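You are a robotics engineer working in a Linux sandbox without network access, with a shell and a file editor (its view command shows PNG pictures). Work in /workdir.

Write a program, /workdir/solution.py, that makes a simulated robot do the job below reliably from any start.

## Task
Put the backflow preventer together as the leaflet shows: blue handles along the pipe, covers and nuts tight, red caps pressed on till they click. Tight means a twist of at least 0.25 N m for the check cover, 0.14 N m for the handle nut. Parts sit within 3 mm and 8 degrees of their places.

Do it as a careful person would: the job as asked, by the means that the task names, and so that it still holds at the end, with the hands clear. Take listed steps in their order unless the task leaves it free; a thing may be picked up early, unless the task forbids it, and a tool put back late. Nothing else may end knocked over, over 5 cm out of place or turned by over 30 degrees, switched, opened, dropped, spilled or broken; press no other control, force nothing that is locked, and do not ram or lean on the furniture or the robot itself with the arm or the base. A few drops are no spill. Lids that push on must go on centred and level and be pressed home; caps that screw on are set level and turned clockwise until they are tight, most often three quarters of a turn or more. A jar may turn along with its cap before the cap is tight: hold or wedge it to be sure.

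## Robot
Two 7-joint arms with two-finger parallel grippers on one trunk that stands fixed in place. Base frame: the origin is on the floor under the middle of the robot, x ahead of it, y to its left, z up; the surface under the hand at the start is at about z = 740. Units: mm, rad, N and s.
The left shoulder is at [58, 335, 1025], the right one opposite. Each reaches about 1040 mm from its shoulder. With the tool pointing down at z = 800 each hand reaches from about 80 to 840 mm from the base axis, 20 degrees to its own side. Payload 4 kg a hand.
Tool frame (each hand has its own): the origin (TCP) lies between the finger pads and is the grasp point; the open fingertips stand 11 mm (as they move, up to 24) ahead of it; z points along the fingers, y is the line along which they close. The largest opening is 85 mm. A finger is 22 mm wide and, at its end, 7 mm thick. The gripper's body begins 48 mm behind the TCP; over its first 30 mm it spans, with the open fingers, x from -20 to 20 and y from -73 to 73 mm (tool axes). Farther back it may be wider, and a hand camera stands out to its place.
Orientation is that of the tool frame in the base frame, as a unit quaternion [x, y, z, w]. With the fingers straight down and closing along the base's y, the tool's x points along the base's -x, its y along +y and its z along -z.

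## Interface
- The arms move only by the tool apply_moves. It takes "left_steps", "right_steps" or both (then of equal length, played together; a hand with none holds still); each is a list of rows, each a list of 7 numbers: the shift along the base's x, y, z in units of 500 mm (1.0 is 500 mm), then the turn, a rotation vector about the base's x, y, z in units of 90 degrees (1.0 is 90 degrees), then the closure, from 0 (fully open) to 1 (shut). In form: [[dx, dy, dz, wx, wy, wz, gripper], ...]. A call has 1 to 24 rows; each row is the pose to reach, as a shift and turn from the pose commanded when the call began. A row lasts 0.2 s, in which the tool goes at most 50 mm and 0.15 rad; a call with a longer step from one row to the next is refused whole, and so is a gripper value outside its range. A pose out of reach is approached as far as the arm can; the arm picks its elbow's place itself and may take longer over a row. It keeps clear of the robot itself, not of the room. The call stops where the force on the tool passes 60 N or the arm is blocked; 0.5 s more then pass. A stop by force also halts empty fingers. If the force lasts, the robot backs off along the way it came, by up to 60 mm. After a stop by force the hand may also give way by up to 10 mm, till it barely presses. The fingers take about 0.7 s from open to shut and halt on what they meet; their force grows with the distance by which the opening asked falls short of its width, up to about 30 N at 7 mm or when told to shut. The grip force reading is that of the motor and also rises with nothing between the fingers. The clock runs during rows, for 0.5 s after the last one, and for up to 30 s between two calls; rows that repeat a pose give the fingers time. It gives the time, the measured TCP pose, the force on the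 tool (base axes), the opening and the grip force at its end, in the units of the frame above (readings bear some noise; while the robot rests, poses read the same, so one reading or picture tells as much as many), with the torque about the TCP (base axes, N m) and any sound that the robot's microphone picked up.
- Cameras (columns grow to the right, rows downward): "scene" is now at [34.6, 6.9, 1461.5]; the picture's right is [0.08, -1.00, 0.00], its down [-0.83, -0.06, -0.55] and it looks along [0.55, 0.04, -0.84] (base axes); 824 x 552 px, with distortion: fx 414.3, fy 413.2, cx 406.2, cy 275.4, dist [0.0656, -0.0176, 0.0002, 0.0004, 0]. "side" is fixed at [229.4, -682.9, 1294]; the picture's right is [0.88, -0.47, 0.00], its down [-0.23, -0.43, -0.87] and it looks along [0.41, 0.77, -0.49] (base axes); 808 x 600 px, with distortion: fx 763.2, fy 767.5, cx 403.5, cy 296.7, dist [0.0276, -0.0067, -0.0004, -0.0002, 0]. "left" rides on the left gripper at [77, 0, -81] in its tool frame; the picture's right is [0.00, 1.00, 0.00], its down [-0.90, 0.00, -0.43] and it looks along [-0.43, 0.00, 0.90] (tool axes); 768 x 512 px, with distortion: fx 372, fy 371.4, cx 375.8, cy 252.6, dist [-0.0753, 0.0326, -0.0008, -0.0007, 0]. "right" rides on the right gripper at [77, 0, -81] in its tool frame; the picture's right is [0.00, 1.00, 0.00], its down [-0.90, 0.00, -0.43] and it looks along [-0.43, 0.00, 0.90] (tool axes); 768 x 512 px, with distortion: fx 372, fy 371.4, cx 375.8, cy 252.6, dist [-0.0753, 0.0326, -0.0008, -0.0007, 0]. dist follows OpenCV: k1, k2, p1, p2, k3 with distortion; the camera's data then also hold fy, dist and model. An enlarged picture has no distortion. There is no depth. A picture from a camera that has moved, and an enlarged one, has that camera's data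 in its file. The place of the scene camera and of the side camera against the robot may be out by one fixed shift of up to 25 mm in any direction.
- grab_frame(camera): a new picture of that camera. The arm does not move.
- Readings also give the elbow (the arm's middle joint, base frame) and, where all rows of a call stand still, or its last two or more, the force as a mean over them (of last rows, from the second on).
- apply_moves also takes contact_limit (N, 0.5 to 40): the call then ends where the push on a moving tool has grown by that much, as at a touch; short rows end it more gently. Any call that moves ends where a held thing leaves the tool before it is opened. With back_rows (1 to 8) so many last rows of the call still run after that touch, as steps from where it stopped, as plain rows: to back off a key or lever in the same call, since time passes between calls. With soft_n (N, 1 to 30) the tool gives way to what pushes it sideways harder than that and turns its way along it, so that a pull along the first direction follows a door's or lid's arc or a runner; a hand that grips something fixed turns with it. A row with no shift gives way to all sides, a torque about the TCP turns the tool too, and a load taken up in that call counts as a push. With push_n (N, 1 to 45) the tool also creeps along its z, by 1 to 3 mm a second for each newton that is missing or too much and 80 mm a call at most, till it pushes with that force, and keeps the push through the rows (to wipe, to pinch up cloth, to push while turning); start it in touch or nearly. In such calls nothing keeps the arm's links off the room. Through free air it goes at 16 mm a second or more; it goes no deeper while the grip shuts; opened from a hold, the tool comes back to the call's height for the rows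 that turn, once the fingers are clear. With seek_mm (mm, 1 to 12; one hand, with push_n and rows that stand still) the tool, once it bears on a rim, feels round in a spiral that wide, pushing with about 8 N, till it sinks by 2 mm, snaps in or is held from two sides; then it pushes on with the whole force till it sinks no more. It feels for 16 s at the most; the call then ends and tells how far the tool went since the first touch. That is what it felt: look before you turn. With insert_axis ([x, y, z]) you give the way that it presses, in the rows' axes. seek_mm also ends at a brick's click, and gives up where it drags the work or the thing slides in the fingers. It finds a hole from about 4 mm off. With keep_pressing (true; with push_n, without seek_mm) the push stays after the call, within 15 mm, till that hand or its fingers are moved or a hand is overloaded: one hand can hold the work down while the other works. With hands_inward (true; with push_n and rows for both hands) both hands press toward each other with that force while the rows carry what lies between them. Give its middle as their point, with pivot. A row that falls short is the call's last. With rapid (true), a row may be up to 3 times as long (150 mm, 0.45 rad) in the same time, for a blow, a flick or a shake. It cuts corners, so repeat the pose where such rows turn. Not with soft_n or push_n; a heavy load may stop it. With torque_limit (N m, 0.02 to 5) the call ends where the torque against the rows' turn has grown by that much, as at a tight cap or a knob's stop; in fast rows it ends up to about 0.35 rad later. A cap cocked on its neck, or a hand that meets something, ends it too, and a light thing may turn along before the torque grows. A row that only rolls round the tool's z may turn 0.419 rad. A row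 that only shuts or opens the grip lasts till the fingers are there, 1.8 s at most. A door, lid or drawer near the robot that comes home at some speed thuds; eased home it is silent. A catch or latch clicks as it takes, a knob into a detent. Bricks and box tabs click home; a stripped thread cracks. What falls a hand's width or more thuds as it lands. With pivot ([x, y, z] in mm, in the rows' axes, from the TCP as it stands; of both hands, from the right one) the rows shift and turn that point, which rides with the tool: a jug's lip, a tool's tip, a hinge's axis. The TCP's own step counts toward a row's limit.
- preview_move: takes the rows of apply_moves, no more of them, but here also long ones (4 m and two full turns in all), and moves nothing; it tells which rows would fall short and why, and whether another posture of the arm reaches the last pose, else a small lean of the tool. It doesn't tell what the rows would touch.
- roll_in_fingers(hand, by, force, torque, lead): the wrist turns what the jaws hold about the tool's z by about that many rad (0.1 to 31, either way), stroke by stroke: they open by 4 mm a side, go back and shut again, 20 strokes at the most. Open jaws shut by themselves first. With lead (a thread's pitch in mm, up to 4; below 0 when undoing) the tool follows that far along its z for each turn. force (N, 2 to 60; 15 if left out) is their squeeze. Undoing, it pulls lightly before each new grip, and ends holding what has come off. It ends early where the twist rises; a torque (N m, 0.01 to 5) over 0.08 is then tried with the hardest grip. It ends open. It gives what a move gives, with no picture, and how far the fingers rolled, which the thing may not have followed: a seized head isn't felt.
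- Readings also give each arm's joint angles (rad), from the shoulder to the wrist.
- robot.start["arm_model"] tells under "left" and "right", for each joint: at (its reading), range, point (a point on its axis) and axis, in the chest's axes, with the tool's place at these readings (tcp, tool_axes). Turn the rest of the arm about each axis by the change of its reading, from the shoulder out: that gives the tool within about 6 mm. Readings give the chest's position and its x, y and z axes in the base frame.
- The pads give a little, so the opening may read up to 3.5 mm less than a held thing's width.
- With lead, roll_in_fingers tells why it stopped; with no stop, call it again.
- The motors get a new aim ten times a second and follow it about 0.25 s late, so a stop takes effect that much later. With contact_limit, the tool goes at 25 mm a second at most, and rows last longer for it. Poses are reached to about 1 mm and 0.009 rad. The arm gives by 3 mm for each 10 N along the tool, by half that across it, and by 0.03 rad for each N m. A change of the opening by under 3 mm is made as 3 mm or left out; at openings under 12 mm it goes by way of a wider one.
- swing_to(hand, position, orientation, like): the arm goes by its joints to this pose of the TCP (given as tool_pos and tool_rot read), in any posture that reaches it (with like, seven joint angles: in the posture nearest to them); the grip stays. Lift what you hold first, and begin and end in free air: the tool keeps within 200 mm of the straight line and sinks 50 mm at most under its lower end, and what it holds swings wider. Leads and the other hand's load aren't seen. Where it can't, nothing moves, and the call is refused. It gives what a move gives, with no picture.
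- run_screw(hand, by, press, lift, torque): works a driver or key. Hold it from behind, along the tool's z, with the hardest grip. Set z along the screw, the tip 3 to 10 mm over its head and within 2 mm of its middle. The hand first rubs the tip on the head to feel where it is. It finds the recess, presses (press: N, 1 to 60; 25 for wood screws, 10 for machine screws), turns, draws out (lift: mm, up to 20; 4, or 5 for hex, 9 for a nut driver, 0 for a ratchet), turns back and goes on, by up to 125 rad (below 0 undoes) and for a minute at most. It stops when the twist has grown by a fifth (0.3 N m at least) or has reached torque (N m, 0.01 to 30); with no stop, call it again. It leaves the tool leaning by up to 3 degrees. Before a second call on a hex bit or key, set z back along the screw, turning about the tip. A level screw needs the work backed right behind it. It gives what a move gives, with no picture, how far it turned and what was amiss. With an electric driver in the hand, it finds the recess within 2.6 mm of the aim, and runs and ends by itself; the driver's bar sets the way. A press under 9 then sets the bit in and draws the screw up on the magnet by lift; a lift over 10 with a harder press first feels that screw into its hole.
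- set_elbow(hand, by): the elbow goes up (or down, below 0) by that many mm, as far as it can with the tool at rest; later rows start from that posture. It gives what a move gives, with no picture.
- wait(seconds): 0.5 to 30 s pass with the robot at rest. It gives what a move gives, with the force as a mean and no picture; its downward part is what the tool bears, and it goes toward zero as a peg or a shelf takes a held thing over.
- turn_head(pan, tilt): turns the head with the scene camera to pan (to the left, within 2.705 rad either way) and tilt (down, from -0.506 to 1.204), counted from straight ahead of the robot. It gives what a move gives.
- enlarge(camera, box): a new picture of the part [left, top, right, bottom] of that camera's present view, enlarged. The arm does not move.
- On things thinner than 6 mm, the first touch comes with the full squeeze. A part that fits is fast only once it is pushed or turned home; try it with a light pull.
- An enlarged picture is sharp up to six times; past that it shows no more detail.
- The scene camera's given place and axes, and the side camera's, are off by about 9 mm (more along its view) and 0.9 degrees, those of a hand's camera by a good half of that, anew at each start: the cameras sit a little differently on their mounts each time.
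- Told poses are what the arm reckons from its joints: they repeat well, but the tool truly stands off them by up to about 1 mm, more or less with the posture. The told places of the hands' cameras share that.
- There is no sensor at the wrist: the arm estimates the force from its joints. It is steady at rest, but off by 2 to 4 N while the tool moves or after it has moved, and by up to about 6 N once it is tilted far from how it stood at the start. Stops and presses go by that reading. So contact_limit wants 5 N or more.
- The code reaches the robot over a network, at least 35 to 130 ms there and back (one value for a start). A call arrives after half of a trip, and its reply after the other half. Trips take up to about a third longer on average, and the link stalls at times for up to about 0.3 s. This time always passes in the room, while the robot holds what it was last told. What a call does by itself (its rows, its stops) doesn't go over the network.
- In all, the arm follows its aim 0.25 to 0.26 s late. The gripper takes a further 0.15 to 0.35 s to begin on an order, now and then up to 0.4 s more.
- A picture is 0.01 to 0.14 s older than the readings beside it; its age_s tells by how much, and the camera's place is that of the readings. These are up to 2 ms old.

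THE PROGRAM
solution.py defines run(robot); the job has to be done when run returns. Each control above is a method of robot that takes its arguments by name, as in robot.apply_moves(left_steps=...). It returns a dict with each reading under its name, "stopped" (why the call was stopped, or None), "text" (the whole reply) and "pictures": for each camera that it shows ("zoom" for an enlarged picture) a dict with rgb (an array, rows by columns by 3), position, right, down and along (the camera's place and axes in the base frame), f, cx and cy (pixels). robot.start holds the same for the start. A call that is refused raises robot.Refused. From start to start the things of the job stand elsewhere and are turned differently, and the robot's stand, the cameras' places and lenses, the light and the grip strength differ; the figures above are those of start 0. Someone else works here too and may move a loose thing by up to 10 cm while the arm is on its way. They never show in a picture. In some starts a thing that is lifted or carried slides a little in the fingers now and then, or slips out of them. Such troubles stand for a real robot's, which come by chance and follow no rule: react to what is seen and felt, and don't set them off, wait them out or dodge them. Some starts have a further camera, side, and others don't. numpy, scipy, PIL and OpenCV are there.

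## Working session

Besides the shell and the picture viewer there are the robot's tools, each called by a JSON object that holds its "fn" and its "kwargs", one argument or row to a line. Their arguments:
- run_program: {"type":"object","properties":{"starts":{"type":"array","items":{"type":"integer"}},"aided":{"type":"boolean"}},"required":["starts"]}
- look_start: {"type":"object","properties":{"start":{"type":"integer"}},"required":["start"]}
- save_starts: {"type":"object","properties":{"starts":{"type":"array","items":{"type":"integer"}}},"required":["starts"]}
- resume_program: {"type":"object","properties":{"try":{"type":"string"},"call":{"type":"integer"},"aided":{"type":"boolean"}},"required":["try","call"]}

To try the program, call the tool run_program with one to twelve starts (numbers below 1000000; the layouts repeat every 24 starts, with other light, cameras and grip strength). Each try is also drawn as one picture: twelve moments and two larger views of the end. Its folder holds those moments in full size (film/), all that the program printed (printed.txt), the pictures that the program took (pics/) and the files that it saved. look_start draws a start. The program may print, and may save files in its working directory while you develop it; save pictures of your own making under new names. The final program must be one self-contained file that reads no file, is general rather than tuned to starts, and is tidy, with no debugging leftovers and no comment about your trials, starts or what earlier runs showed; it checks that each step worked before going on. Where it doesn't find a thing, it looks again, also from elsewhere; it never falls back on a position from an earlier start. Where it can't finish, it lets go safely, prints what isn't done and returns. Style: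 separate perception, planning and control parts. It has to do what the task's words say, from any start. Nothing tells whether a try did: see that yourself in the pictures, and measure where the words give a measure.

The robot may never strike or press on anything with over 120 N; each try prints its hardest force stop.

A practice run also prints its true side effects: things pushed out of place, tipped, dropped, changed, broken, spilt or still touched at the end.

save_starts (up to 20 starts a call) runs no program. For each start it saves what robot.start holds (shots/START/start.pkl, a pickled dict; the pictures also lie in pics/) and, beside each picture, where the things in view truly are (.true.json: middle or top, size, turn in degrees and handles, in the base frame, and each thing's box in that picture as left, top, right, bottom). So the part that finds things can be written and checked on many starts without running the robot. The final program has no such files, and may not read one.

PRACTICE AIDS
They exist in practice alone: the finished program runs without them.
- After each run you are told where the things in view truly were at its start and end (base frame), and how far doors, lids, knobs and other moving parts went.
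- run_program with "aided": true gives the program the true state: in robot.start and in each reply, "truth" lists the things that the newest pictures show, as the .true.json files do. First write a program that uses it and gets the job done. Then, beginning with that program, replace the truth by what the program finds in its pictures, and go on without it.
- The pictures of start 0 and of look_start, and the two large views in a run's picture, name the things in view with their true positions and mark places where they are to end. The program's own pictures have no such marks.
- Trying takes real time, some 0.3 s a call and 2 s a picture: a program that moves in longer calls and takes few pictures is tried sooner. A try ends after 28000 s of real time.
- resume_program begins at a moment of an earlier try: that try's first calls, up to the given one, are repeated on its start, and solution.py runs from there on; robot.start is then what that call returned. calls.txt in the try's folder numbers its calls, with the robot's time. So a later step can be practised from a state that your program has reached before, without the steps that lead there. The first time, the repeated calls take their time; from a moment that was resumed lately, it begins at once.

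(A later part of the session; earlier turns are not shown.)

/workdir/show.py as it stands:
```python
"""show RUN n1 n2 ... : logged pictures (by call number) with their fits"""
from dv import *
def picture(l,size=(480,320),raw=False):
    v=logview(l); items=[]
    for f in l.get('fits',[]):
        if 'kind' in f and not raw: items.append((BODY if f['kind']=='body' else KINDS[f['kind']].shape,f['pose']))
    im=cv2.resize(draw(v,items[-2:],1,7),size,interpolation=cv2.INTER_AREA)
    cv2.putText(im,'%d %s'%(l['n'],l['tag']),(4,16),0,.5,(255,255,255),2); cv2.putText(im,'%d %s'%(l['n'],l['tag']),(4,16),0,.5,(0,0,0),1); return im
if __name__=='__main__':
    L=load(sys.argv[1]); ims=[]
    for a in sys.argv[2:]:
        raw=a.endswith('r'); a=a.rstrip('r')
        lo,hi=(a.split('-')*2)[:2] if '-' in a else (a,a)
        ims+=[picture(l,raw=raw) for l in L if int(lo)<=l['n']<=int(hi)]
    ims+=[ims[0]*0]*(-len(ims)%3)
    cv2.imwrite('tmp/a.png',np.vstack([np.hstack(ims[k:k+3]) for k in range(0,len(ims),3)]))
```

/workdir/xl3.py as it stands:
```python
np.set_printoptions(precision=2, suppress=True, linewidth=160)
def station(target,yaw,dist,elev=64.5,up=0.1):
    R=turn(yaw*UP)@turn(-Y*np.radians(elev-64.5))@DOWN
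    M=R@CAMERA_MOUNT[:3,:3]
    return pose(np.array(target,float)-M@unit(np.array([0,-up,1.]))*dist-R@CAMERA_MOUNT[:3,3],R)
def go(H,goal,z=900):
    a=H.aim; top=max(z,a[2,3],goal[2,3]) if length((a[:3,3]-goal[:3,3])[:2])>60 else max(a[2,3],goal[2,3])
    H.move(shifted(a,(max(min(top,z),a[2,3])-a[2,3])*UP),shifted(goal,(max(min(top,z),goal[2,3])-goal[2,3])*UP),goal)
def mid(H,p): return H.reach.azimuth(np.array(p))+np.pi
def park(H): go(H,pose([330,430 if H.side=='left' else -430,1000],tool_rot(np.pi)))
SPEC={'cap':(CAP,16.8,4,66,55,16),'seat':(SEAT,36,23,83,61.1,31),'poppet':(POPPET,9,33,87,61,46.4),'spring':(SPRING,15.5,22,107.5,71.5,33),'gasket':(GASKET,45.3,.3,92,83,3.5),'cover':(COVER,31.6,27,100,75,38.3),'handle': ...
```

```bash
cd /workdir; grep -v "^stock\|^survey\|^slide" runs/027_start66/say.txt | grep -v "o0.0/2\|1010\.\|1009\." | sed 's/ q\[[^]]*\]//; s/  */ /g' | cut -c1-190 | head -150
```

```text
===== gasket left (-42, 0) [612. 260. 759.] 643.1 real 532
 .27 657.4 left_st=12 [599.9, 264.1, 856.5] F[2.7, -0.6, 1.1] T0.03 o40.0/0.1
 .29 662.0 left_st=20 [605.2, 254.8, 857.3] F[1.6, 0.8, 1.4] T0.12 o40.0/0.0
inspect gasket [610.73 259.97 759.55] moved [-1.25 -0.14 0.18] foot 749.0 tilt 22.7 match 0.66 out 0.64
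 .31 667.7 left_st=23 [608.2, 263.8, 858.0] F[-0.1, 0.8, 0.8] T0.25 o40.0/0.1
 .32 671.3 left_st=15 [610.8, 268.8, 857.8] F[0.9, 1.3, -0.6] T0.29 o40.0/0.1
inspect gasket [610.86 260.09 759.59] moved [-1.12 -0.02 0.21] foot 749.0 tilt 23.0 match 0.61 out 0.63
plan (0, 3.1, 2) w 45.2 cost 8.0 lean 23 -> [ 512. -182. 749.] cost 19.7 drop 0.0 lean 0
 .34 676.2 left_st=13 [605.3, 250.5, 786.4] F[2.7, 2.3, 1.5] T0.06 o54.9/0.0
last look match 0.46 all 0.58 [-0.08 0.21 -0.2 ]
 .36 677.5 left_st=3 [606.1, 249.4, 787.6] F[1.2, 1.5, 1.0] T0.2 o54.9/0.1
 .37 679.1 contact=6.0 left_st=5 [606.8, 253.2, 778.5] F[0.8, 1.0, 2.9] T0.18 o54.9/0.1
 .38 680.4 left_st=2 [606.9, 253.1, 778.7] F[0.9, 0.7, 3.4] T0.16 o45.1/33.2
 .39 681.9 contact=15 left_st=10 [609.7, 250.6, 792.4] F[1.9, 0.7, 2.2] T0.16 o17.9/0.1 stopped in row 5 (left hand): the held thing left the tool; the commanded pose is now the measured one
SETBACK gasket Missing the gasket is not in the hand
 .40 683.1 left_st=2 [609.6, 250.6, 792.3] F[1.9, 0.7, 2.2] T0.18 o26.0/0.1
 .41 684.9 left_st=6 [604.3, 240.8, 819.6] F[2.8, 1.4, 1.6] T0.1 o26.0/0.2
===== gasket left (-42, 0) [611. 263. 759.] 714.1 real 607
 .68 728.5 left_st=12 [598.9, 267.0, 856.1] F[1.4, 0.9, 0.2] T0.26 o40.0/0.0
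 .70 733.7 left_st=23 [606.1, 270.7, 857.0] F[1.6, 1.5, 0.0] T0.21 o40.0/0.1
inspect gasket [609.4 263.2 759.55] moved [-1.13 0.35 0.92] foot 749.0 tilt 22.8 match 0.58 out 0.58
 .72 739.5 left_st=23 [604.8, 263.0, 856.7] F[1.7, -0.6, -0.3] T0.35 o40.0/0.1
 .73 743.5 left_st=17 [604.0, 257.6, 856.5] F[1.7, 1.6, 1.8] T0.2 o40.0/0.0
inspect gasket [609.16 263.11 759.69] moved [-1.36 0.26 1.05] foot 749.0 tilt 23.2 match 0.62 out 0.63
plan (-10, 3.1, 2) w 45.2 cost 6.1 lean 15 -> [524. 462. 749.] cost 17.3 drop 0.3 lean 10
 .75 750.5 left_st=23 [605.8, 254.2, 817.8] F[1.4, -0.1, -0.6] T0.17 o54.9/0.1
 .76 752.1 left_st=5 [605.9, 254.6, 792.4] F[1.3, 0.3, -0.1] T0.12 o54.9/0.1
last look match 0.46 all 0.59 [ 0.06 0.08 -0.22]
 .78 753.5 left_st=3 [605.5, 254.5, 791.8] F[1.7, -0.7, 1.4] T0.2 o54.9/0.0
 .79 755.3 contact=6.0 left_st=6 [607.4, 258.2, 779.0] F[1.3, 0.9, 1.3] T0.17 o54.9/0.1
 .80 756.6 left_st=2 [607.5, 258.2, 779.2] F[2.0, 1.7, 2.0] T0.14 o45.1/32.7
 .81 759.2 contact=15 left_st=10 [607.5, 258.0, 804.0] F[1.9, 0.5, -0.7] T0.11 o21.3/9.4
 .83 763.0 left_st=20 [522.1, 465.0, 799.9] F[2.9, 0.6, -0.7] T0.25 o17.9/0.0 stopped in row 17 (left hand): the held thing left the tool; the commanded pose is now the measured one
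SETBACK gasket Missing stopped in row 17 (left hand): the held thing left the tool; the commanded pose is now the measured one
 .84 764.4 left_st=2 [522.1, 465.2, 799.9] F[2.7, 1.5, -0.9] T0.26 o26.0/0.1
 .85 766.2 left_st=6 [520.0, 469.3, 829.6] F[3.5, 1.6, -2.1] T0.12 o26.0/0.1
===== gasket left (-42, 0) [537. 435. 752.] 797.6 real 697
 .112 810.2 left_st=8 [524.6, 435.3, 850.3] F[1.9, -1.6, 0.6] T0.18 o40.0/0.0
 .114 815.5 left_st=23 [530.0, 440.5, 850.2] F[0.5, 2.1, -0.7] T0.33 o40.0/0.0
inspect gasket [536.71 435.28 755.36] moved [-0.26 0.14 2.97] foot 749.0 tilt 11.3 match 0.61 out 0.66
 .116 821.2 left_st=23 [531.8, 433.2, 851.0] F[0.8, 0.8, 0.5] T0.15 o40.0/0.1
 .117 825.2 left_st=17 [532.4, 427.8, 850.8] F[1.2, 1.6, 1.3] T0.0 o40.0/0.1
inspect gasket [536.73 435.14 755.33] moved [-0.25 -0. 2.95] foot 749.0 tilt 11.2 match 0.57 out 0.71
plan (0, 3.1, 2) w 45.2 cost 5.3 lean 11 -> [ 524. -170. 749.] cost 19.1 drop 0.0 lean 0
 .119 830.9 left_st=18 [533.1, 439.4, 784.1] F[2.3, 0.7, -0.3] T0.12 o54.9/0.0
last look match 0.48 all 0.54 [ 0.1 -0.01 -0.02]
 .121 832.2 left_st=3 [533.1, 439.4, 784.2] F[2.3, 0.7, 0.0] T0.12 o54.9/0.1
 .122 833.6 contact=6.0 left_st=4 [533.9, 438.4, 775.6] F[1.4, 1.9, 0.4] T0.24 o54.9/0.1
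 .123 835.1 left_st=2 [534.2, 438.5, 776.4] F[2.1, 2.0, 2.0] T0.21 o21.6/10.4
 .124 837.7 contact=15 left_st=10 [534.1, 438.0, 801.3] F[2.3, 1.7, -1.3] T0.09 o21.6/9.9
 .126 842.8 left_st=22 [523.7, -169.4, 787.6] F[0.8, -0.4, 1.7] T0.21 o21.6/9.8
 .127 845.4 contact=6.0 left_st=9 [524.0, -170.2, 774.1] F[1.0, -1.2, 4.5] T0.07 o21.6/9.8
 .128 846.9 left_st=2 [523.9, -169.9, 772.2] F[1.2, -0.2, -0.2] T0.13 o53.5/0.0
 .129 848.7 left_st=6 [524.1, -169.8, 802.3] F[1.4, 1.4, -1.3] T0.11 o53.5/0.1
===== gasket right (42, 0) [ 616. -200. 758.] 848.7 real 754
 .130 854.0 left_st=23 [400.0, 470.1, 999.7] F[0.5, -0.2, -0.2] T0.31 o53.5/0.1
 .131 857.2 right_s=13 [604.5, -204.4, 855.5] F[1.0, 1.1, 1.5] T-0.1 o40.0/0.0
 .133 862.4 right_s=23 [611.6, -207.1, 856.4] F[1.4, 0.9, 2.4] T0.1 o40.0/0.1
inspect gasket [ 615.44 -200.07 760.9 ] moved [-0.75 -0.16 2.85] foot 758.9 tilt 0.0 match 0.65 out 0.73
plan () w 8.8 cost 13.5 lean 36 -> (42, 0) cost 8.7 drop 0.6 lean 36
 .135 868.5 right_s=23 [587.8, -172.1, 814.8] F[1.0, 1.2, 3.2] T-0.14 o14.8/0.2
 .136 870.2 right_s=6 [586.4, -169.7, 791.5] F[2.4, 1.4, 2.5] T-0.31 o14.8/0.0
last look match 0.58 all 0.63 [0.03 0.04 0.05]
 .138 871.5 right_s=3 [586.8, -169.5, 794.5] F[2.2, 1.1, 1.3] T-0.25 o14.8/0.0
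 .139 873.4 contact=6.0 right_s=6 [593.7, -176.8, 779.5] F[1.2, 1.8, 0.8] T-0.07 o14.8/0.0
 .140 876.1 contact=5 right_s=10 [593.8, -176.7, 776.4] F[0.4, 1.6, 1.6] T-0.06 o15.1/0.0 stopped in row 10 (right hand): TOUCH
 .141 877.5 right_s=2 [594.6, -176.4, 779.0] F[1.5, 1.4, 4.3] T-0.19 o8.1/27.3
 .142 880.0 contact=15 right_s=10 [593.6, -176.8, 801.8] F[0.4, 1.6, 2.9] T-0.15 o5.6/23.2
load gasket shift [ 1.2 -0.2 -0.55] turn [1.2 2.1 1.1] match 0.16 shift [-2.18 -1.94 -0.44] turn [ 3.5 -3. 0.5] match 0.22
 .144 883.7 right_s=15 [486.5, 78.2, 878.1] F[1.9, 0.2, 2.3] T0.08 o5.6/22.8
body [-0.03 0.4 -0.62] [-0.07 -0.05 -0.1 ] z 739.38 match 0.57
 .146 885.0 right_s=3 [486.9, 78.3, 873.1] F[0.9, -0.1, 2.9] T0.03 o5.6/22.8
load gasket shift [ 1.45 -0.01 -0.15] turn [0.8 3. 0.5] match 0.18
body [0.13 0.23 0.08] [ 0.09 -0. -0.14] z 739.46 match 0.61
correct [-0.24 0.84 0.38] [-0.26 -0.16 -0.08]
 .149 886.5 right_s=3 [486.4, 79.5, 873.1] F[1.4, 0.1, 2.5] T-0.05 o5.6/23.0
 .150 889.7 contact=6.0 right_s=13 [485.6, 80.6, 855.2] F[0.8, 2.0, 1.0] T-0.08 o5.9/24.0 stopped in row 13 (right hand): TOUCH
lowered short 5.50 [ 0.49 -1.7 ]
 .151 891.0 right_s=4 [487.1, 78.8, 873.6] F[3.7, 2.7, 0.6] T-0.21 o5.9/23.2
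load gasket shift [0.35 0.54 0.81] turn [-2.4 -0.3 -0.6] match 0.28
body [ 0.17 -0.22 0.21] [ 0.02 -0.03 0.05] z 739.66 match 0.61
correct [ 0.88 -1.04 1.75] [ 0.23 2.58 -0.44]
 .154 892.5 right_s=3 [487.4, 77.9, 875.7] F[1.9, 0.4, 1.1] T-0.08 o5.9/23.0
load gasket shift [0.31 0.21 0.53] turn [-1.7 -0.9 -0.6] match 0.25
body [-0.1 0.22 0.02] [-0.02 -0.05 0.1 ] z 739.69 match 0.61
correct [ 0.74 -0.36 -0.73] [ 0.58 -0.47 0.41]
 .157 893.9 right_s=3 [488.4, 77.6, 874.4] F[1.5, -0.1, 1.9] T-0.06 o5.9/22.8
 .158 897.1 contact=6.0 right_s=13 [488.1, 77.9, 854.2] F[2.7, 1.3, 6.3] T-0.06 o5.6/23.0
lowered short 2.43 [-0.81 0.71]
 .159 898.9 right_s=2 [487.7, 78.0, 854.5] F[3.4, 1.0, 1.6] T-0.09 o16.8/0.2
 .160 900.6 right_s=6 [472.1, 73.5, 877.4] F[2.8, 0.1, 3.0] T0.02 o16.8/0.0
 .161 902.4 right_s=2 [472.1, 73.5, 877.2] F[2.8, 0.0, 3.1] T0.03 o60.5/0.0
 at place gasket [ 0.51 -0.27 -0.66] tilt 2.9 yaw -1 match 0.35 no
 .163 906.0 right_s=14 [507.7, 76.2, 925.4] F[-0.7, 0.3, 0.8] T-0.12 o60.5/0.1
 .165 911.2 right_s=23 [516.8, 76.0, 926.4] F[0.9, -1.0, 0.0] T-0.13 o60.5/0.2
inspect gasket [522.78 75.09 831.96] moved [ 5.02 -9.41 4.22] foot 824.3 tilt 14.9 match 0.55 out 0.65
 .167 916.9 right_s=23 [512.6, 82.2, 926.1] F[1.8, 0.0, 2.3] T-0.05 o60.5/0.1
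 .168 920.9 right_s=17 [509.4, 87.4, 925.9] F[0.5, 0.2, 2.7] T-0.05 o60.5/0.1
inspect gasket [522.71 75.27 831.88] moved [ 4.95 -9.23 4.14] foot 824.2 tilt 14.8 match 0.52 out 0.69
 at place gasket [ 0.58 0.01 -2.03] tilt 1.6 yaw -1 match 0.43 HOME
 at place gasket [-2.75 9.59 7.21] tilt 14.8 yaw 167 match 0.52 no
===== gasket right (42, 0) [ 524. -170. 753.] 920.9 real 835
 .170 924.3 right_s=11 [526.0, -183.1, 850.7] F[-0.1, 0.9, 1.4] T-0.16 o40.3/0.0
 .172 929.6 right_s=23 [530.4, -176.2, 851.0] F[-0.3, 0.2, 0.9] T-0.11 o40.3/0.1
inspect gasket [ 520.97 -172.68 750.97] moved [-3.11 -2.29 -1.62] foot 749.0 tilt 0.0 match 0.61 out 0.68
plan () w 8.8 cost 12.0 lean 30 -> (42, 0) cost 5.5 drop 0.0 lean 30
 .174 933.7 right_s=14 [511.7, -135.3, 784.1] F[2.5, -1.4, 1.1] T-0.08 o15.1/0.0
last look match 0.57 all 0.60 [0.24 0.04 0.01]
 .176 935.1 right_s=3 [511.7, -135.4, 787.3] F[3.0, -1.0, 1.9] T-0.25 o15.1/0.0
 .177 936.8 contact=6.0 right_s=6 [513.4, -143.8, 771.7] F[1.8, -0.6, 1.1] T-0.25 o15.1/0.1
 .178 939.4 contact=5 right_s=10 [513.4, -142.9, 767.2] F[-0.2, 0.6, 4.3] T-0.04 o15.1/0.0
 .179 940.8 right_s=2 [514.1, -144.3, 767.2] F[-0.2, -0.7, 4.4] T-0.19 o7.3/28.3
 .180 943.3 contact=15 right_s=10 [513.8, -143.8, 790.5] F[0.8, 1.8, -0.1] T-0.17 o7.3/28.4
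load gasket shift [-1.07 0.51 0.54] turn [-1.2 0.4 2. ] match 0.25
 .182 947.4 right_s=17 [488.3, 86.0, 875.7] F[0.6, 1.7, 1.9] T0.0 o7.3/28.1
body [-0.08 0.09 -0.26] [ 0.01 -0.01 0.09] z 739.43 match 0.65
 .184 948.7 right_s=3 [488.3, 86.0, 871.7] F[2.0, 1.9, 1.9] T-0.19 o7.3/27.9
load gasket shift [-1.32 0.7 0.39] turn [-2. -1.6 -0.3] match 0.21 shift [-1.24 2.88 -3.19] turn [-2.3 -1.8 -0.1] match 0.28
body [-0.16 -0.23 0.08] [ 0.02 0.01 -0.01] z 739.50 match 0.67
correct [ 0.08 -0.25 0.01] [-0.21 -0.07 0.15]
 .187 950.2 right_s=3 [488.3, 86.0, 871.7] F[1.6, 1.3, 1.8] T-0.15 o7.3/28.0
 .188 952.8 contact=6.0 right_s=14 [489.2, 86.1, 856.7] F[-0.4, 1.5, 3.5] T-0.13 o7.3/27.8 stopped in row 11 (right hand): TOUCH
lowered short 8.99 [-0.9 -0.25]
 .189 954.2 right_s=4 [487.5, 85.0, 871.8] F[1.0, 2.1, 1.6] T-0.18 o7.3/27.9
load gasket shift [-1.06 0.66 0.12] turn [-1.5 -0.6 1.7] match 0.24 shift [-0.4 1.89 -2.68] turn [-8.7 0.4 -0.9] match 0.28
body [ 0.04 0.17 -0.19] [ 0.08 -0.01 -0.14] z 739.32 match 0.67
correct [ 1.72 0.07 -0.28] [-0.25 -0.07 0.17]
 .192 955.7 right_s=3 [489.5, 85.2, 871.7] F[-0.1, 1.8, 1.8] T-0.1 o4.5/23.8
 .193 957.5 contact=6.0 right_s=14 [489.9, 85.6, 866.3] F[0.5, 2.6, 1.7] T-0.11 o3.9/23.4 stopped in row 6 (right hand): TOUCH
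lowered short 18.83 [-1.36 0.91]
 .194 958.7 right_s=3 [488.4, 85.9, 871.9] F[1.1, 2.2, 2.1] T-0.14 o3.9/23.9
load gasket shift [ 0.16 -0.17 -0.97] turn [-0.7 -0.3 -1.4] match 0.12 shift [-2.37 -1.06 -1.75] turn [-1. -0.5 2.5] match 0.18
body [-0.04 -0.28 0.24] [-0.03 0.04 -0.01] z 739.56 match 0.67
correct [-0.86 0.92 -0.14] [-0.17 0. 0.18]
 .197 960.1 right_s=3 [487.1, 86.8, 871.5] F[0.8, 2.7, 1.1] T-0.22 o3.9/23.6
 .198 962.7 contact=6.0 right_s=14 [486.9, 87.1, 856.4] F[2.2, 0.8, 5.4] T-0.13 o3.9/23.3 stopped in row 10 (right hand): TOUCH
lowered short 8.71 [ 1.05 -1.78]
 .199 964.1 right_s=4 [488.3, 85.3, 872.0] F[1.5, 0.5, 2.7] T-0.04 o3.9/23.3
load gasket shift [-0.43 -0.03 0.1 ] turn [-0. -3.3 -0.3] match 0.18
body [ 0.1 0.22 -0.05] [ 0.04 -0.04 0.08] z 739.50 match 0.68
correct [ 1.8 -1.39 -0.29] [0.29 0.09 0.13]
 .202 965.5 right_s=3 [490.7, 84.5, 871.1] F[1.2, -0.7, 2.0] T0.04 o3.9/24.0
load gasket shift [ 0.41 -0.18 -1.75] turn [-0.9 0.9 -0.8] match 0.17
body [0.13 0.09 0.07] [ 0.05 -0.03 -0.04] z 739.57 match 0.68
correct [-0.49 -0.45 0.68] [-0.16 -0.49 0.14]
 .205 967.0 right_s=3 [489.9, 83.7, 872.5] F[0.8, 0.6, 2.5] T-0.06 o3.9/23.6
 .206 968.9 contact=6.0 right_s=15 [490.0, 84.6, 866.6] F[0.8, 2.0, 3.7] T-0.11 o3.9/24.0 stopped in row 7 (right hand): TOUCH
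lowered short 19.11 [-1.33 1.47]
 .207 970.1 right_s=3 [488.3, 85.3, 871.7] F[0.2, 2.1, 3.4] T-0.2 o3.9/23.8
load gasket shift [-0.17 -0.56 -1.35] turn [0.1 2. 0.4] match 0.16
```

```bash
cd /workdir && rm -f tmp/a.png; python3 show.py 027_start66 82r 125r 137 143 147 152 162 175 181 185 190 195 && ls -la tmp/a.png
```

```text
-rw-r--r-- 1 agent agent 2762448 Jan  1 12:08 tmp/a.png
```

View /workdir/tmp/a.png

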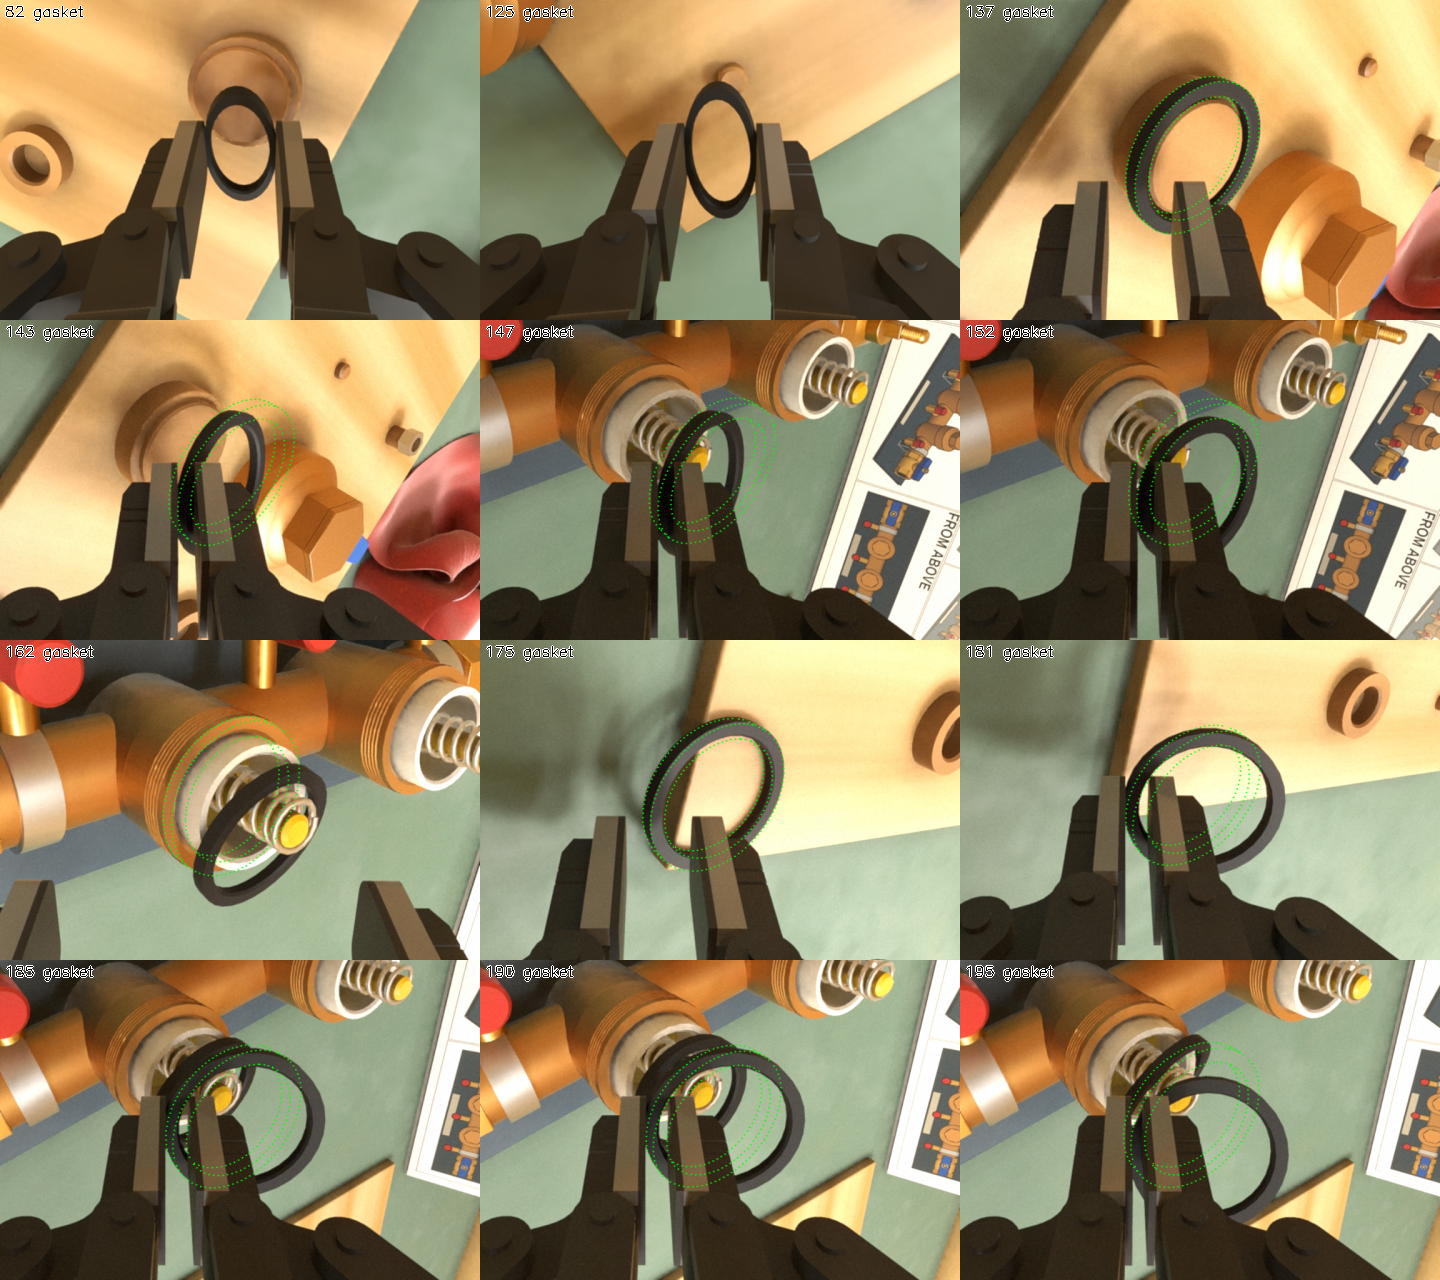

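```bash
cd /workdir && awk '/\.213 /{p=1} p' runs/027_start66/say.txt | grep -v "^stock\|^survey\|^slide\|^body\|^correct" | grep  "=====\|^plan\|SETBACK\|at place\|^load\|lowered\|contact=15\|t=2 \|s=2 \|contact=5\|^last" | sed 's/ q\[[^]]*\]//; s/  */ /g; s/stopped in row \([0-9]*\) ([a-z ]*): the held thing.*/LEFT \1/; s/F\[[^]]*\] T[^ ]* //' | cut -c1-130 | head -110
```

```text
lowered short 8.69 [ 0.93 -2.94]
SETBACK gasket Setback the gasket does not go in
 .217 984.4 right_s=2 [511.2, -142.3, 768.8] o16.8/0.0
 at place gasket [ 0.43 0.18 -1.98] tilt 0.5 yaw -1 match 0.58 HOME
 at place gasket [-5.54 11.51 8.33] tilt 7.9 yaw 168 match 0.52 no
===== gasket left (42, 0) [523. 75. 832.] 1003.5 real 947
plan (0, 3.1, 2) w 45.2 cost 65.7 lean 8 -> [536. 462. 749.] cost 19.9 drop 0.0 lean 0
last look match 0.46 all 0.53 [ 0.02 -0.09 -0.17]
 .238 1036.2 left_st=2 [527.9, 71.5, 854.0] o45.1/32.8
 .239 1038.1 contact=15 left_st=10 [527.7, 71.7, 874.9] o18.5/0.1 LEFT 8
SETBACK gasket Missing the gasket is not in the hand
 .240 1039.5 left_st=2 [527.7, 71.7, 874.9] o26.3/0.0
===== gasket right (42, 0) [ 507. -177. 748.] 1071.1 real 1016
plan (0, 3.1, 2) w 45.2 cost 7.4 lean 21 -> [ 508. -216. 749.] cost 17.2 drop 0.0 lean 0
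last look match 0.48 all 0.53 [-0.03 0.1 -0.06]
 .278 1104.8 right_s=2 [501.4, -171.5, 769.7] o45.1/32.7
 .279 1106.2 contact=15 right_s=10 [500.4, -171.1, 782.2] o17.9/0.1 LEFT 5
SETBACK gasket Missing the gasket is not in the hand
 .280 1107.5 right_s=2 [500.6, -171.0, 781.7] o26.0/0.1
===== gasket right (42, 0) [ 514. -171. 749.] 1142.8 real 1085
plan () w 8.8 cost 10.9 lean 33 -> (42, 0) cost 5.5 drop 0.0 lean 30
last look match 0.59 all 0.59 [ 0.09 0.08 -0.06]
 .319 1179.7 contact=5 right_s=10 [505.3, -139.9, 767.0] o14.8/0.0
 .320 1181.3 right_s=2 [505.2, -140.0, 765.5] o2.0/0.2
SETBACK gasket Setback the fingers did not close on the gasket as planned
 .321 1182.6 right_s=2 [505.7, -141.0, 766.1] o9.5/0.1
===== gasket right (42, 0) [ 514. -171. 752.] 1184.4 real 1119
plan (-10, 3.1, 2) w 45.2 cost 8.6 lean 12 -> [ 510. -218. 749.] cost 19.9 drop 1.6 lean 10
last look match 0.45 all 0.51 [ 0.13 -0.05 0.03]
 .334 1212.0 right_s=2 [506.3, -170.3, 770.3] o45.1/33.1
 .335 1213.4 contact=15 right_s=10 [506.0, -170.5, 782.2] o17.9/0.1 LEFT 5
SETBACK gasket Missing the gasket is not in the hand
 .336 1214.8 right_s=2 [505.9, -170.6, 782.3] o26.0/0.1
===== gasket right (42, 0) [ 505. -177. 746.] 1249.3 real 1185
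plan (-20, 3.1, 2) w 45.2 cost 5.6 lean 10 -> [ 508. -218. 749.] cost 23.9 drop 3.3 lean 20
last look match 0.39 all 0.53 [ 0.06 -0.1 0.03]
 .376 1289.3 right_s=2 [501.9, -178.5, 770.0] o45.1/32.8
 .377 1290.6 contact=15 right_s=10 [501.9, -179.0, 784.0] o17.9/0.1 LEFT 5
SETBACK gasket Missing the gasket is not in the hand
 .378 1292.0 right_s=2 [501.9, -179.0, 784.0] o26.0/0.1
===== gasket right (42, 0) [ 509. -175. 747.] 1326.6 real 1259
plan (-20, 3.1, 2) w 45.2 cost 17.7 lean 40 -> [ 212. -112. 749.] cost 24.6 drop 3.3 lean 20
last look match 0.48 all 0.53 [0.01 0.05 0.11]
 .418 1366.4 right_s=2 [499.5, -164.9, 765.5] o45.1/33.1
 .419 1368.5 contact=15 right_s=10 [499.6, -164.8, 788.9] o17.9/0.1 LEFT 9
SETBACK gasket Missing the gasket is not in the hand
 .420 1369.9 right_s=2 [499.6, -164.8, 788.9] o26.0/0.0
===== gasket right (42, 0) [ 511. -174. 747.] 1405.5 real 1338
plan (10, 3.1, 2) w 45.2 cost 16.3 lean 16 -> [ 560. -172. 749.] cost 21.9 drop 1.6 lean 10
last look match 0.48 all 0.52 [0.02 0.12 0.06]
 .460 1444.0 right_s=2 [505.5, -171.7, 769.7] o45.1/32.8
 .461 1445.5 contact=15 right_s=10 [504.9, -171.4, 784.5] o17.9/0.0 LEFT 6
SETBACK gasket Missing the gasket is not in the hand
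 .462 1446.8 right_s=2 [505.1, -171.6, 784.6] o26.0/0.2
===== gasket right (42, 0) [ 521. -168. 749.] 1481.6 real 1417
plan (0, 3.1, 2) w 45.2 cost 4.6 lean 0 -> [ 512. -206. 749.] cost 16.7 drop 0.0 lean 0
last look match 0.55 all 0.59 [0.21 0.1 0.02]
 .498 1509.0 right_s=2 [521.1, -168.3, 773.2] o21.6/10.6
 .499 1511.6 contact=15 right_s=10 [520.0, -167.4, 796.9] o21.6/10.2
 .503 1517.6 right_s=2 [512.3, -206.1, 772.3] o53.2/0.1
===== gasket right (42, 0) [ 512. -206. 751.] 1519.3 real 1466
plan () w 8.8 cost 14.9 lean 30 -> (42, 0) cost 5.5 drop 0.0 lean 30
last look match 0.61 all 0.61 [-0.02 0.13 0.01]
 .513 1536.5 contact=5 right_s=10 [485.0, -192.1, 767.3] o14.8/0.1
 .514 1538.0 right_s=2 [486.4, -193.1, 767.8] o7.6/29.0
 .515 1540.6 contact=15 right_s=10 [485.0, -192.5, 790.5] o7.6/28.3
load gasket shift [0.52 0.15 0.66] turn [-2.5 5.4 2.2] match 0.49 shift [ 0.82 1.11 -1.71] turn [-6. 2.1 0.7] match 0.54
load gasket shift [0.66 0.12 0.51] turn [-2.6 5.6 1.8] match 0.41
lowered short 5.63 [-0.2 0.02]
load gasket shift [0.61 0.12 0.51] turn [-2.4 5.5 1.5] match 0.41
lowered short 6.40 [-1.36 0.87]
load gasket shift [0.65 0.14 0.42] turn [-2.4 5.4 2.2] match 0.45
lowered short 5.31 [-0.27 -1.08]
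load gasket shift [0.75 0.11 0.35] turn [-2.7 6.1 1.1] match 0.42
load gasket shift [0.51 0.17 0.66] turn [-2.4 4.9 3.1] match 0.43 shift [ 0.78 1.15 -1.63] turn [-5.9 1.9 1. ] match 0.47
lowered short 6.30 [-0.63 2.58]
load gasket shift [0.69 0.12 0.36] turn [-2.6 5.9 1.3] match 0.42
load gasket shift [0.64 0.14 0.41] turn [-2.4 5.5 1.8] match 0.42
lowered short 5.06 [ 0.19 -3.04]
SETBACK gasket Setback the gasket does not go in
 .555 1593.5 right_s=2 [483.9, -183.5, 770.1] o16.5/0.2
 at place gasket [ 0.61 -0.05 -2.07] tilt 0.6 yaw 2 match 0.45 HOME
 at place gasket [-1.45 9.94 6.29] tilt 23.8 yaw 168 match 0.53 no
```

```bash
cd /workdir && grep -n -i "roll\|lean\|wall" e9.py e10.py xl3.py | cut -c1-220 | head -20; ls runs | sed -n 1,200p | tr '\n' ' ' | cut -c1-1500
```

```text
e9.py:89:                rep=H.use('roll_in_fingers',by=15.0,force=25,torque=0.42 if name=='cover' else 0.24,lead=1.9 if name=='cover' else {9:1.25,18:1.4,23:1.5,3:1.6}[N])
e10.py:14:    def pinch(c,out,roll,z,a):
e10.py:15:        r=np.radians(roll)
e10.py:27:        say('TRIAL',roll,z,a,'f0',f0,'OK' if ok else 'LOST',c1-c,t1,'->',c2-c0,tilt)
e10.py:32:        for roll,dz in P:
e10.py:33:            c,tilt=pinch(c,out,roll,761.9+dz,2)
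003_start0 004_start0 005_start0 006_start0 007_start0 007_start16 007_start19 007_start4 008_start0 008_start16 009_start18 009_start23 009_start9 010_start18 010_start23 010_start9 011_start15 011_start21 011_start4 011_start8 012_start18 012_start23 012_start3 012_start9 013_start18 013_start23 013_start3 013_start9 014_start18 014_start23 014_start3 014_start9 015_start18 015_start23 015_start3 015_start9 016_start18 016_start23 016_start3 016_start9 017_start18 017_start23 018_start3 018_start9 019_start3 019_start9 020_start3 020_start9 021_start3 021_start9 022_start24 022_start25 022_start26 022_start27 022_start28 022_start29 022_start30 022_start31 022_start32 022_start33 022_start34 022_start35 023_start25 023_start26 023_start29 024_start28 024_start31 024_start33 024_start39 024_start42 024_start46 025_start31 026_start48 026_start52 026_start55 026_start56 026_start62 026_start64 026_start66 026_start67 027_start66 
```

```bash
cd /workdir && sed -n 10,36p e10.py | cut -c1-200; grep -a "TRIAL" runs/01[5-9]*/say.txt runs/02[01]*/say.txt | cut -c6-150
```

```text
        return np.array(t['centre'],float),t['tilt']
    def soft(*a,**k):
        try: H.move(*a,**k)
        except Setback as e: say(e)
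    def pinch(c,out,roll,z,a):
        r=np.radians(roll)
        R=tool_rot(heading(out)+np.pi/2,np.cross(UP,out)*r); ax=out*np.cos(r)-UP*np.sin(r)
        w=8*np.cos(r)+3.9*np.sin(r)
        edge=c*[1,1,0]+out*(14.6-1.2*np.tan(r))+z*UP
        g=pose(edge+ax*w/2-R[:,2]*fingertip(w),R)
        H.asked=15; go(H,shifted(g,-25*R[:,2])); H.grip(15); soft(g,step=6,rapid=False); shot()
        H.grip(a); f0=(H.opening,float(H.reading('finger_force')),float(H.force[2])); shot(); g=H.aim
        rep=H.play([shifted(H.aim,2*j*UP) for j in (1,2,3,4,6,8,10,10,10)]); shot()
        c1,t1=where(); ok=c1[2]>770
        if ok:
            soft(shifted(H.aim,(peg-c1)*[1,1,0])); soft(shifted(H.aim,(762.5-c1[2])*UP),step=4,rapid=False)
        H.grip(13); soft(shifted(H.aim,-25*R[:,2])); c2,tilt=where()
        say('TRIAL',roll,z,a,'f0',f0,'OK' if ok else 'LOST',c1-c,t1,'->',c2-c0,tilt)
        return c2,tilt
    c=peg=c0; tilt=0
    if N in(3,23):
        P=[(26,-1),(26,-2),(15,-1),(0,-1),(35,-1.5),(15,-2),(0,-2),(26,-1.5),(20,-1.5),(20,-.8),(10,-1.5),(26,-1)]
        for roll,dz in P:
            c,tilt=pinch(c,out,roll,761.9+dz,2)
            if tilt>3:
                c,tilt=pinch(c,unit((peg-c)*[1,1,0]),0,762.2,2)
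                if tilt>3: break
017_start18/say.txt:TRIAL 1.5 20 3 from [0. 0. 0.] f0 28.1 OK (22.0, 8.9) True [ 0.  0. 19.] 0 -> [0. 0. 0.] 0
017_start18/say.txt:TRIAL 1.5 20 1 from [0. 0. 0.] f0 28.9 OK (22.0, 8.6) False [ 0.  1. 23.] 1 -> [-1.  1.  0.] 9
017_start18/say.txt:TRIAL 1.5 20 6 from [-1.  1.  0.] f0 28.9 LOST (19.6, 0.0) True [-11.  -4.  -1.] 23 -> [-11.  -4.  -1.] 23
017_start18/say.txt:TRIAL 1.5 17 3 from [-11.  -4.  -1.] f0 28.7 LOST (17.6, 0.0) True [-24. -10.  -1.] 23 -> [-24. -10.  -1.] 23
017_start18/say.txt:TRIAL 1.5 17 1 from [-24. -10.  -1.] f0 0.1 LOST (16.8, 0.1) False [-37. -15.  -2.] 21 -> [-37. -15.  -2.] 21
017_start18/say.txt:TRIAL 1.5 17 6 from [-37. -15.  -2.] f0 2.7 LOST (17.2, 0.0) True [-51. -21.  -2.] 20 -> [-51. -21.  -2.] 20
017_start18/say.txt:TRIAL 0.3 20 3 from [-51. -21.  -2.] f0 2.9 LOST (20.0, 0.1) False [-64. -25.  -3.] 20 -> [-64. -25.  -3.] 20
017_start18/say.txt:TRIAL 0.3 20 1 from [-64. -25.  -3.] f0 3.0 LOST (20.4, 0.1) False [-77. -30.  -3.] 19 -> [-77. -30.  -3.] 19
017_start18/say.txt:TRIAL 0.3 20 6 from [-77. -30.  -3.] f0 3.4 LOST (20.0, 0.1) False [-90. -36.  -3.] 18 -> [-90. -36.  -3.] 18
017_start18/say.txt:TRIAL 0.3 17 3 from [-90. -36.  -3.] f0 3.9 LOST (17.2, 0.0) False [-104.  -42.   -3.] 17 -> [-104.  -42.   -3.] 17
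017_start18/say.txt:TRIAL 0.3 17 1 from [-104.  -42.   -3.] f0 3.4 LOST (16.8, 0.0) False [-118.  -47.  -10.] 0 -> [-118.  -47.  -10.] 0
017_start18/say.txt:TRIAL 0.3 17 6 from [-118.  -47.  -10.] f0 7.9 LOST (16.8, 0.1) False [-141.  -56.  -10.] 0 -> [-141.  -56.  -10.] 0
017_start18/say.txt:TRIAL 3 20 3 from [-141.  -56.  -10.] f0 4.2 LOST (20.4, 0.1) False [-143.  -57.  -10.] 0 -> [-143.  -57.  -10.] 0
017_start18/say.txt:TRIAL 3 20 1 from [-143.  -57.  -10.] f0 3.6 LOST (20.4, 0.0) False [-144.  -58.  -10.] 0 -> [-144.  -58.  -10.] 0
017_start18/say.txt:TRIAL 3 20 6 from [-144.  -58.  -10.] f0 6.1 LOST (20.0, 0.2) True [-164.  -65.  -10.] 0 -> [-164.  -65.  -10.] 0
017_start18/say.txt:TRIAL 3 17 3 from [-164.  -65.  -10.] f0 14.5 LOST (17.2, 0.2) True [-181.  -71.  -10.] 0 -> [-181.  -71.  -10.] 0
017_start18/say.txt:TRIAL 3 17 1 from [-181.  -71.  -10.] f0 16.9 LOST (16.8, 0.0) True [-198.  -76.  -10.] 0 -> [-198.  -76.  -10.] 0
017_start18/say.txt:TRIAL 3 17 6 from [-198.  -76.  -10.] f0 18.0 LOST (17.2, 0.0) True [-215.  -82.  -10.] 0 -> [-215.  -82.  -10.] 0
017_start23/say.txt:TRIAL 3 17 6 from [0. 0. 0.] f0 31.3 LOST (16.8, 0.0) True [ 4.  4. 22.] 64 -> [-10.  -3.  -1.] 23
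018_start3/say.txt:TRIAL 1.5 20 1 f0 (45.2, 25.5, np.float64(1.0)) LOST (20.4, 0.0) True in hand [5.2  3.6  8.23] 90 -> [271. -36.  43.] 90
018_start9/say.txt:TRIAL 1.5 20 1 f0 (45.1, 27.6, np.float64(0.3)) OK (22.5, 5.5) False in hand [0.   1.4  2.02] 1 -> [-1.  0.  0.] 0
018_start9/say.txt:TRIAL 1.7 20 1 f0 (22.5, 5.7, np.float64(4.8)) OK (22.5, 5.4) False in hand [-0.7   0.    2.52] 0 -> [0. 0. 0.] 0
018_start9/say.txt:TRIAL 1.7 18 1 f0 (21.6, 10.6, np.float64(4.2)) OK (21.6, 10.0) False in hand [-0.5  -0.1   2.37] 0 -> [-1.  0.  0.] 0
018_start9/say.txt:TRIAL 0 20 1 f0 (22.5, 6.0, np.float64(2.5)) OK (22.5, 5.7) False in hand [-0.3  -0.7   0.73] 0 -> [0. 0. 0.] 0
018_start9/say.txt:TRIAL 1.7 20 3 f0 (22.5, 5.5, np.float64(2.7)) OK (22.5, 5.7) False in hand [ 0.   -1.    1.52] 0 -> [ 0. -1.  0.] 0
018_start9/say.txt:TRIAL 1.7 16 1 f0 (21.2, 13.4, np.float64(4.3)) OK (21.2, 13.8) False in hand [ 0.1  -0.1   2.19] 0 -> [0. 0. 0.] 0
018_start9/say.txt:TRIAL 1.7 19 0.5 f0 (22.1, 8.1, np.float64(2.2)) OK (22.1, 7.9) False in hand [ 0.2  -0.1   1.64] 0 -> [0. 0. 0.] 0
018_start9/say.txt:TRIAL 0 18 1 f0 (21.6, 9.5, np.float64(1.1)) OK (21.6, 10.0) False in hand [-0.8  -0.3   1.37] 0 -> [ 0. -1.  0.] 0
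018_start9/say.txt:TRIAL 1.7 20 1 f0 (22.5, 5.6, np.float64(4.0)) OK (22.5, 5.6) False in hand [ 0.3  -0.1   1.62] 0 -> [0. 0. 0.] 0
018_start9/say.txt:TRIAL wall 0 3 f0 (7.1, 28.0, np.float64(-0.6)) OK (7.1, 28.1) False in hand [-17.7   -6.2    1.38] 0 -> [-1.  0.  0.] 0
018_start9/say.txt:TRIAL wall 2 3 f0 (7.6, 16.1, np.float64(0.3)) OK (7.6, 16.2) False in hand [-17.7   -6.2    1.69] 0 -> [-1.  0.  0.] 0
018_start9/say.txt:TRIAL wall 0 3 f0 (7.1, 27.8, np.float64(0.5)) OK (7.1, 27.5) False in hand [-17.7   -6.2    2.18] 0 -> [0. 0. 0.] 0
019_start3/say.txt:TRIAL 44.5 1 (45.2, 2.0) lost [0. 0. 0.] 0 | [0. 0. 0.] 0 45.2 1.6 1.4  | [0. 0. 1.] 2 44.8 1.0 2.4  | [1. 1. 1.] 5 44.4 0.1 3
019_start3/say.txt:TRIAL 43.8 1 (45.2, 3.8) lost [0. 0. 0.] 1 | [0. 0. 1.] 1 45.2 2.9 1.0  | [0. 0. 1.] 1 44.8 3.0 2.3  | [3. 1. 0.] 8 43.5 0.0 3
020_start3/say.txt:TRIAL 35 0 2 [0.28 0.27 0.39] f0 (2.0, 0.0, 1.5) LOST [ 3. -3.  0.] 0 -> [ 3. -3.  0.] 0
020_start3/say.txt:TRIAL 35 0.6 2 [-0.22 -0.03 -0.51] f0 (2.0, 0.0, 1.8) LOST [ 2. -1.  0.] 0 -> [ 5. -4.  0.] 0
020_start3/say.txt:TRIAL 35 1.2 2 [0.18 0.47 0.09] f0 (2.0, 0.9, 1.2) LOST [ 2. -3.  0.] 6 -> [ 7. -7.  0.] 6
020_start9/say.txt:TRIAL 26 0 2 [-0.    0.47  0.2 ] f0 (7.1, 24.7, 0.7) OK [ 0.  0. 20.] 0 -> [ 1. -1.  0.] 0
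020_start9/say.txt:TRIAL 26 0.6 2 [-0.1   0.47  0.1 ] f0 (0.0, 18.0, 2.3) LOST [ 2. -2.  0.] 0 -> [ 3. -3.  0.] 0
020_start9/say.txt:TRIAL 26 -0.6 2 [-0.5  -0.13  0.1 ] f0 (8.0, 22.7, 2.4) OK [ 0.  0. 20.] 2 -> [ 3. -3.  0.] 2
021_start3/say.txt:TRIAL 26 760.9 2 f0 (2.0, 0.0, 2.0) LOST [ 3. -3.  0.] 0 -> [ 3. -3.  0.] 0
021_start3/say.txt:TRIAL 26 759.9 2 f0 (8.0, 13.9, 2.9) OK [ 0.  0. 20.] 1 -> [ 3. -3.  0.] 1
021_start3/say.txt:TRIAL 15 760.9 2 f0 (6.9, 22.0, 3.8) LOST [ 3. -1.  0.] 1 -> [ 6. -4.  0.] 1
021_start3/say.txt:TRIAL 0 760.9 2 f0 (0.0, 16.3, 4.9) LOST [-1. -1.  0.] 0 -> [ 5. -5.  0.] 0
021_start3/say.txt:TRIAL 35 760.4 2 f0 (8.0, 21.4, 3.6) OK [ 1.  0. 19.] 2 -> [ 4. -5.  0.] 1
021_start3/say.txt:TRIAL 15 759.9 2 f0 (0.0, 15.8, 6.8) LOST [ 3. -1.  0.] 1 -> [ 7. -6.  0.] 1
021_start3/say.txt:TRIAL 0 759.9 2 f0 (0.0, 7.7, 6.3) LOST [-1.  0.  0.] 0 -> [ 6. -6.  0.] 0
021_start3/say.txt:TRIAL 26 760.4 2 f0 (8.0, 14.4, 2.9) OK [ 0.  0. 20.] 2 -> [ 6. -6.  0.] 0
021_start3/say.txt:TRIAL 20 760.4 2 f0 (2.0, 0.1, 1.4) LOST [ 2. -1.  0.] 0 -> [ 8. -7.  0.] 0
021_start3/say.txt:TRIAL 20 761.1 2 f0 (0.0, 16.5, 2.6) LOST [ 3. -2.  0.] 0 -> [11. -9.  0.] 0
021_start3/say.txt:TRIAL 10 760.4 2 f0 (0.0, 15.9, 4.8) LOST [ 2. -1.  0.] 1 -> [ 13. -10.   0.] 1
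021_start3/say.txt:TRIAL 26 760.9 2 f0 (8.0, 14.7, 1.1) OK [ 0.  0. 20.] 2 -> [ 14. -10.   0.] 2
021_start9/say.txt:TRIAL raise 43.5 5 3.5 5 [ 3. -3.  0.] 0
021_start9/say.txt:TRIAL raise 43.5 5 3.5 2 [ 4. -5.  0.] 1
021_start9/say.txt:TRIAL raise 42.5 5 3.5 5 [ 2. -4.  0.] 1
021_start9/say.txt:TRIAL raise 44 5 4 5 [ 3. -3.  0.] 1
021_start9/say.txt:TRIAL raise 43 4 3 5 [ 3. -2.  0.] 0
021_start9/say.txt:TRIAL raise 43 6 4 3 [ 4. -4.  0.] 4
021_start9/say.txt:TRIAL 0 762.3 2 f0 (7.1, 23.7, -0.3) LOST [-8.  6. -1.] 23 -> [ 11. -15.  -1.] 23
```

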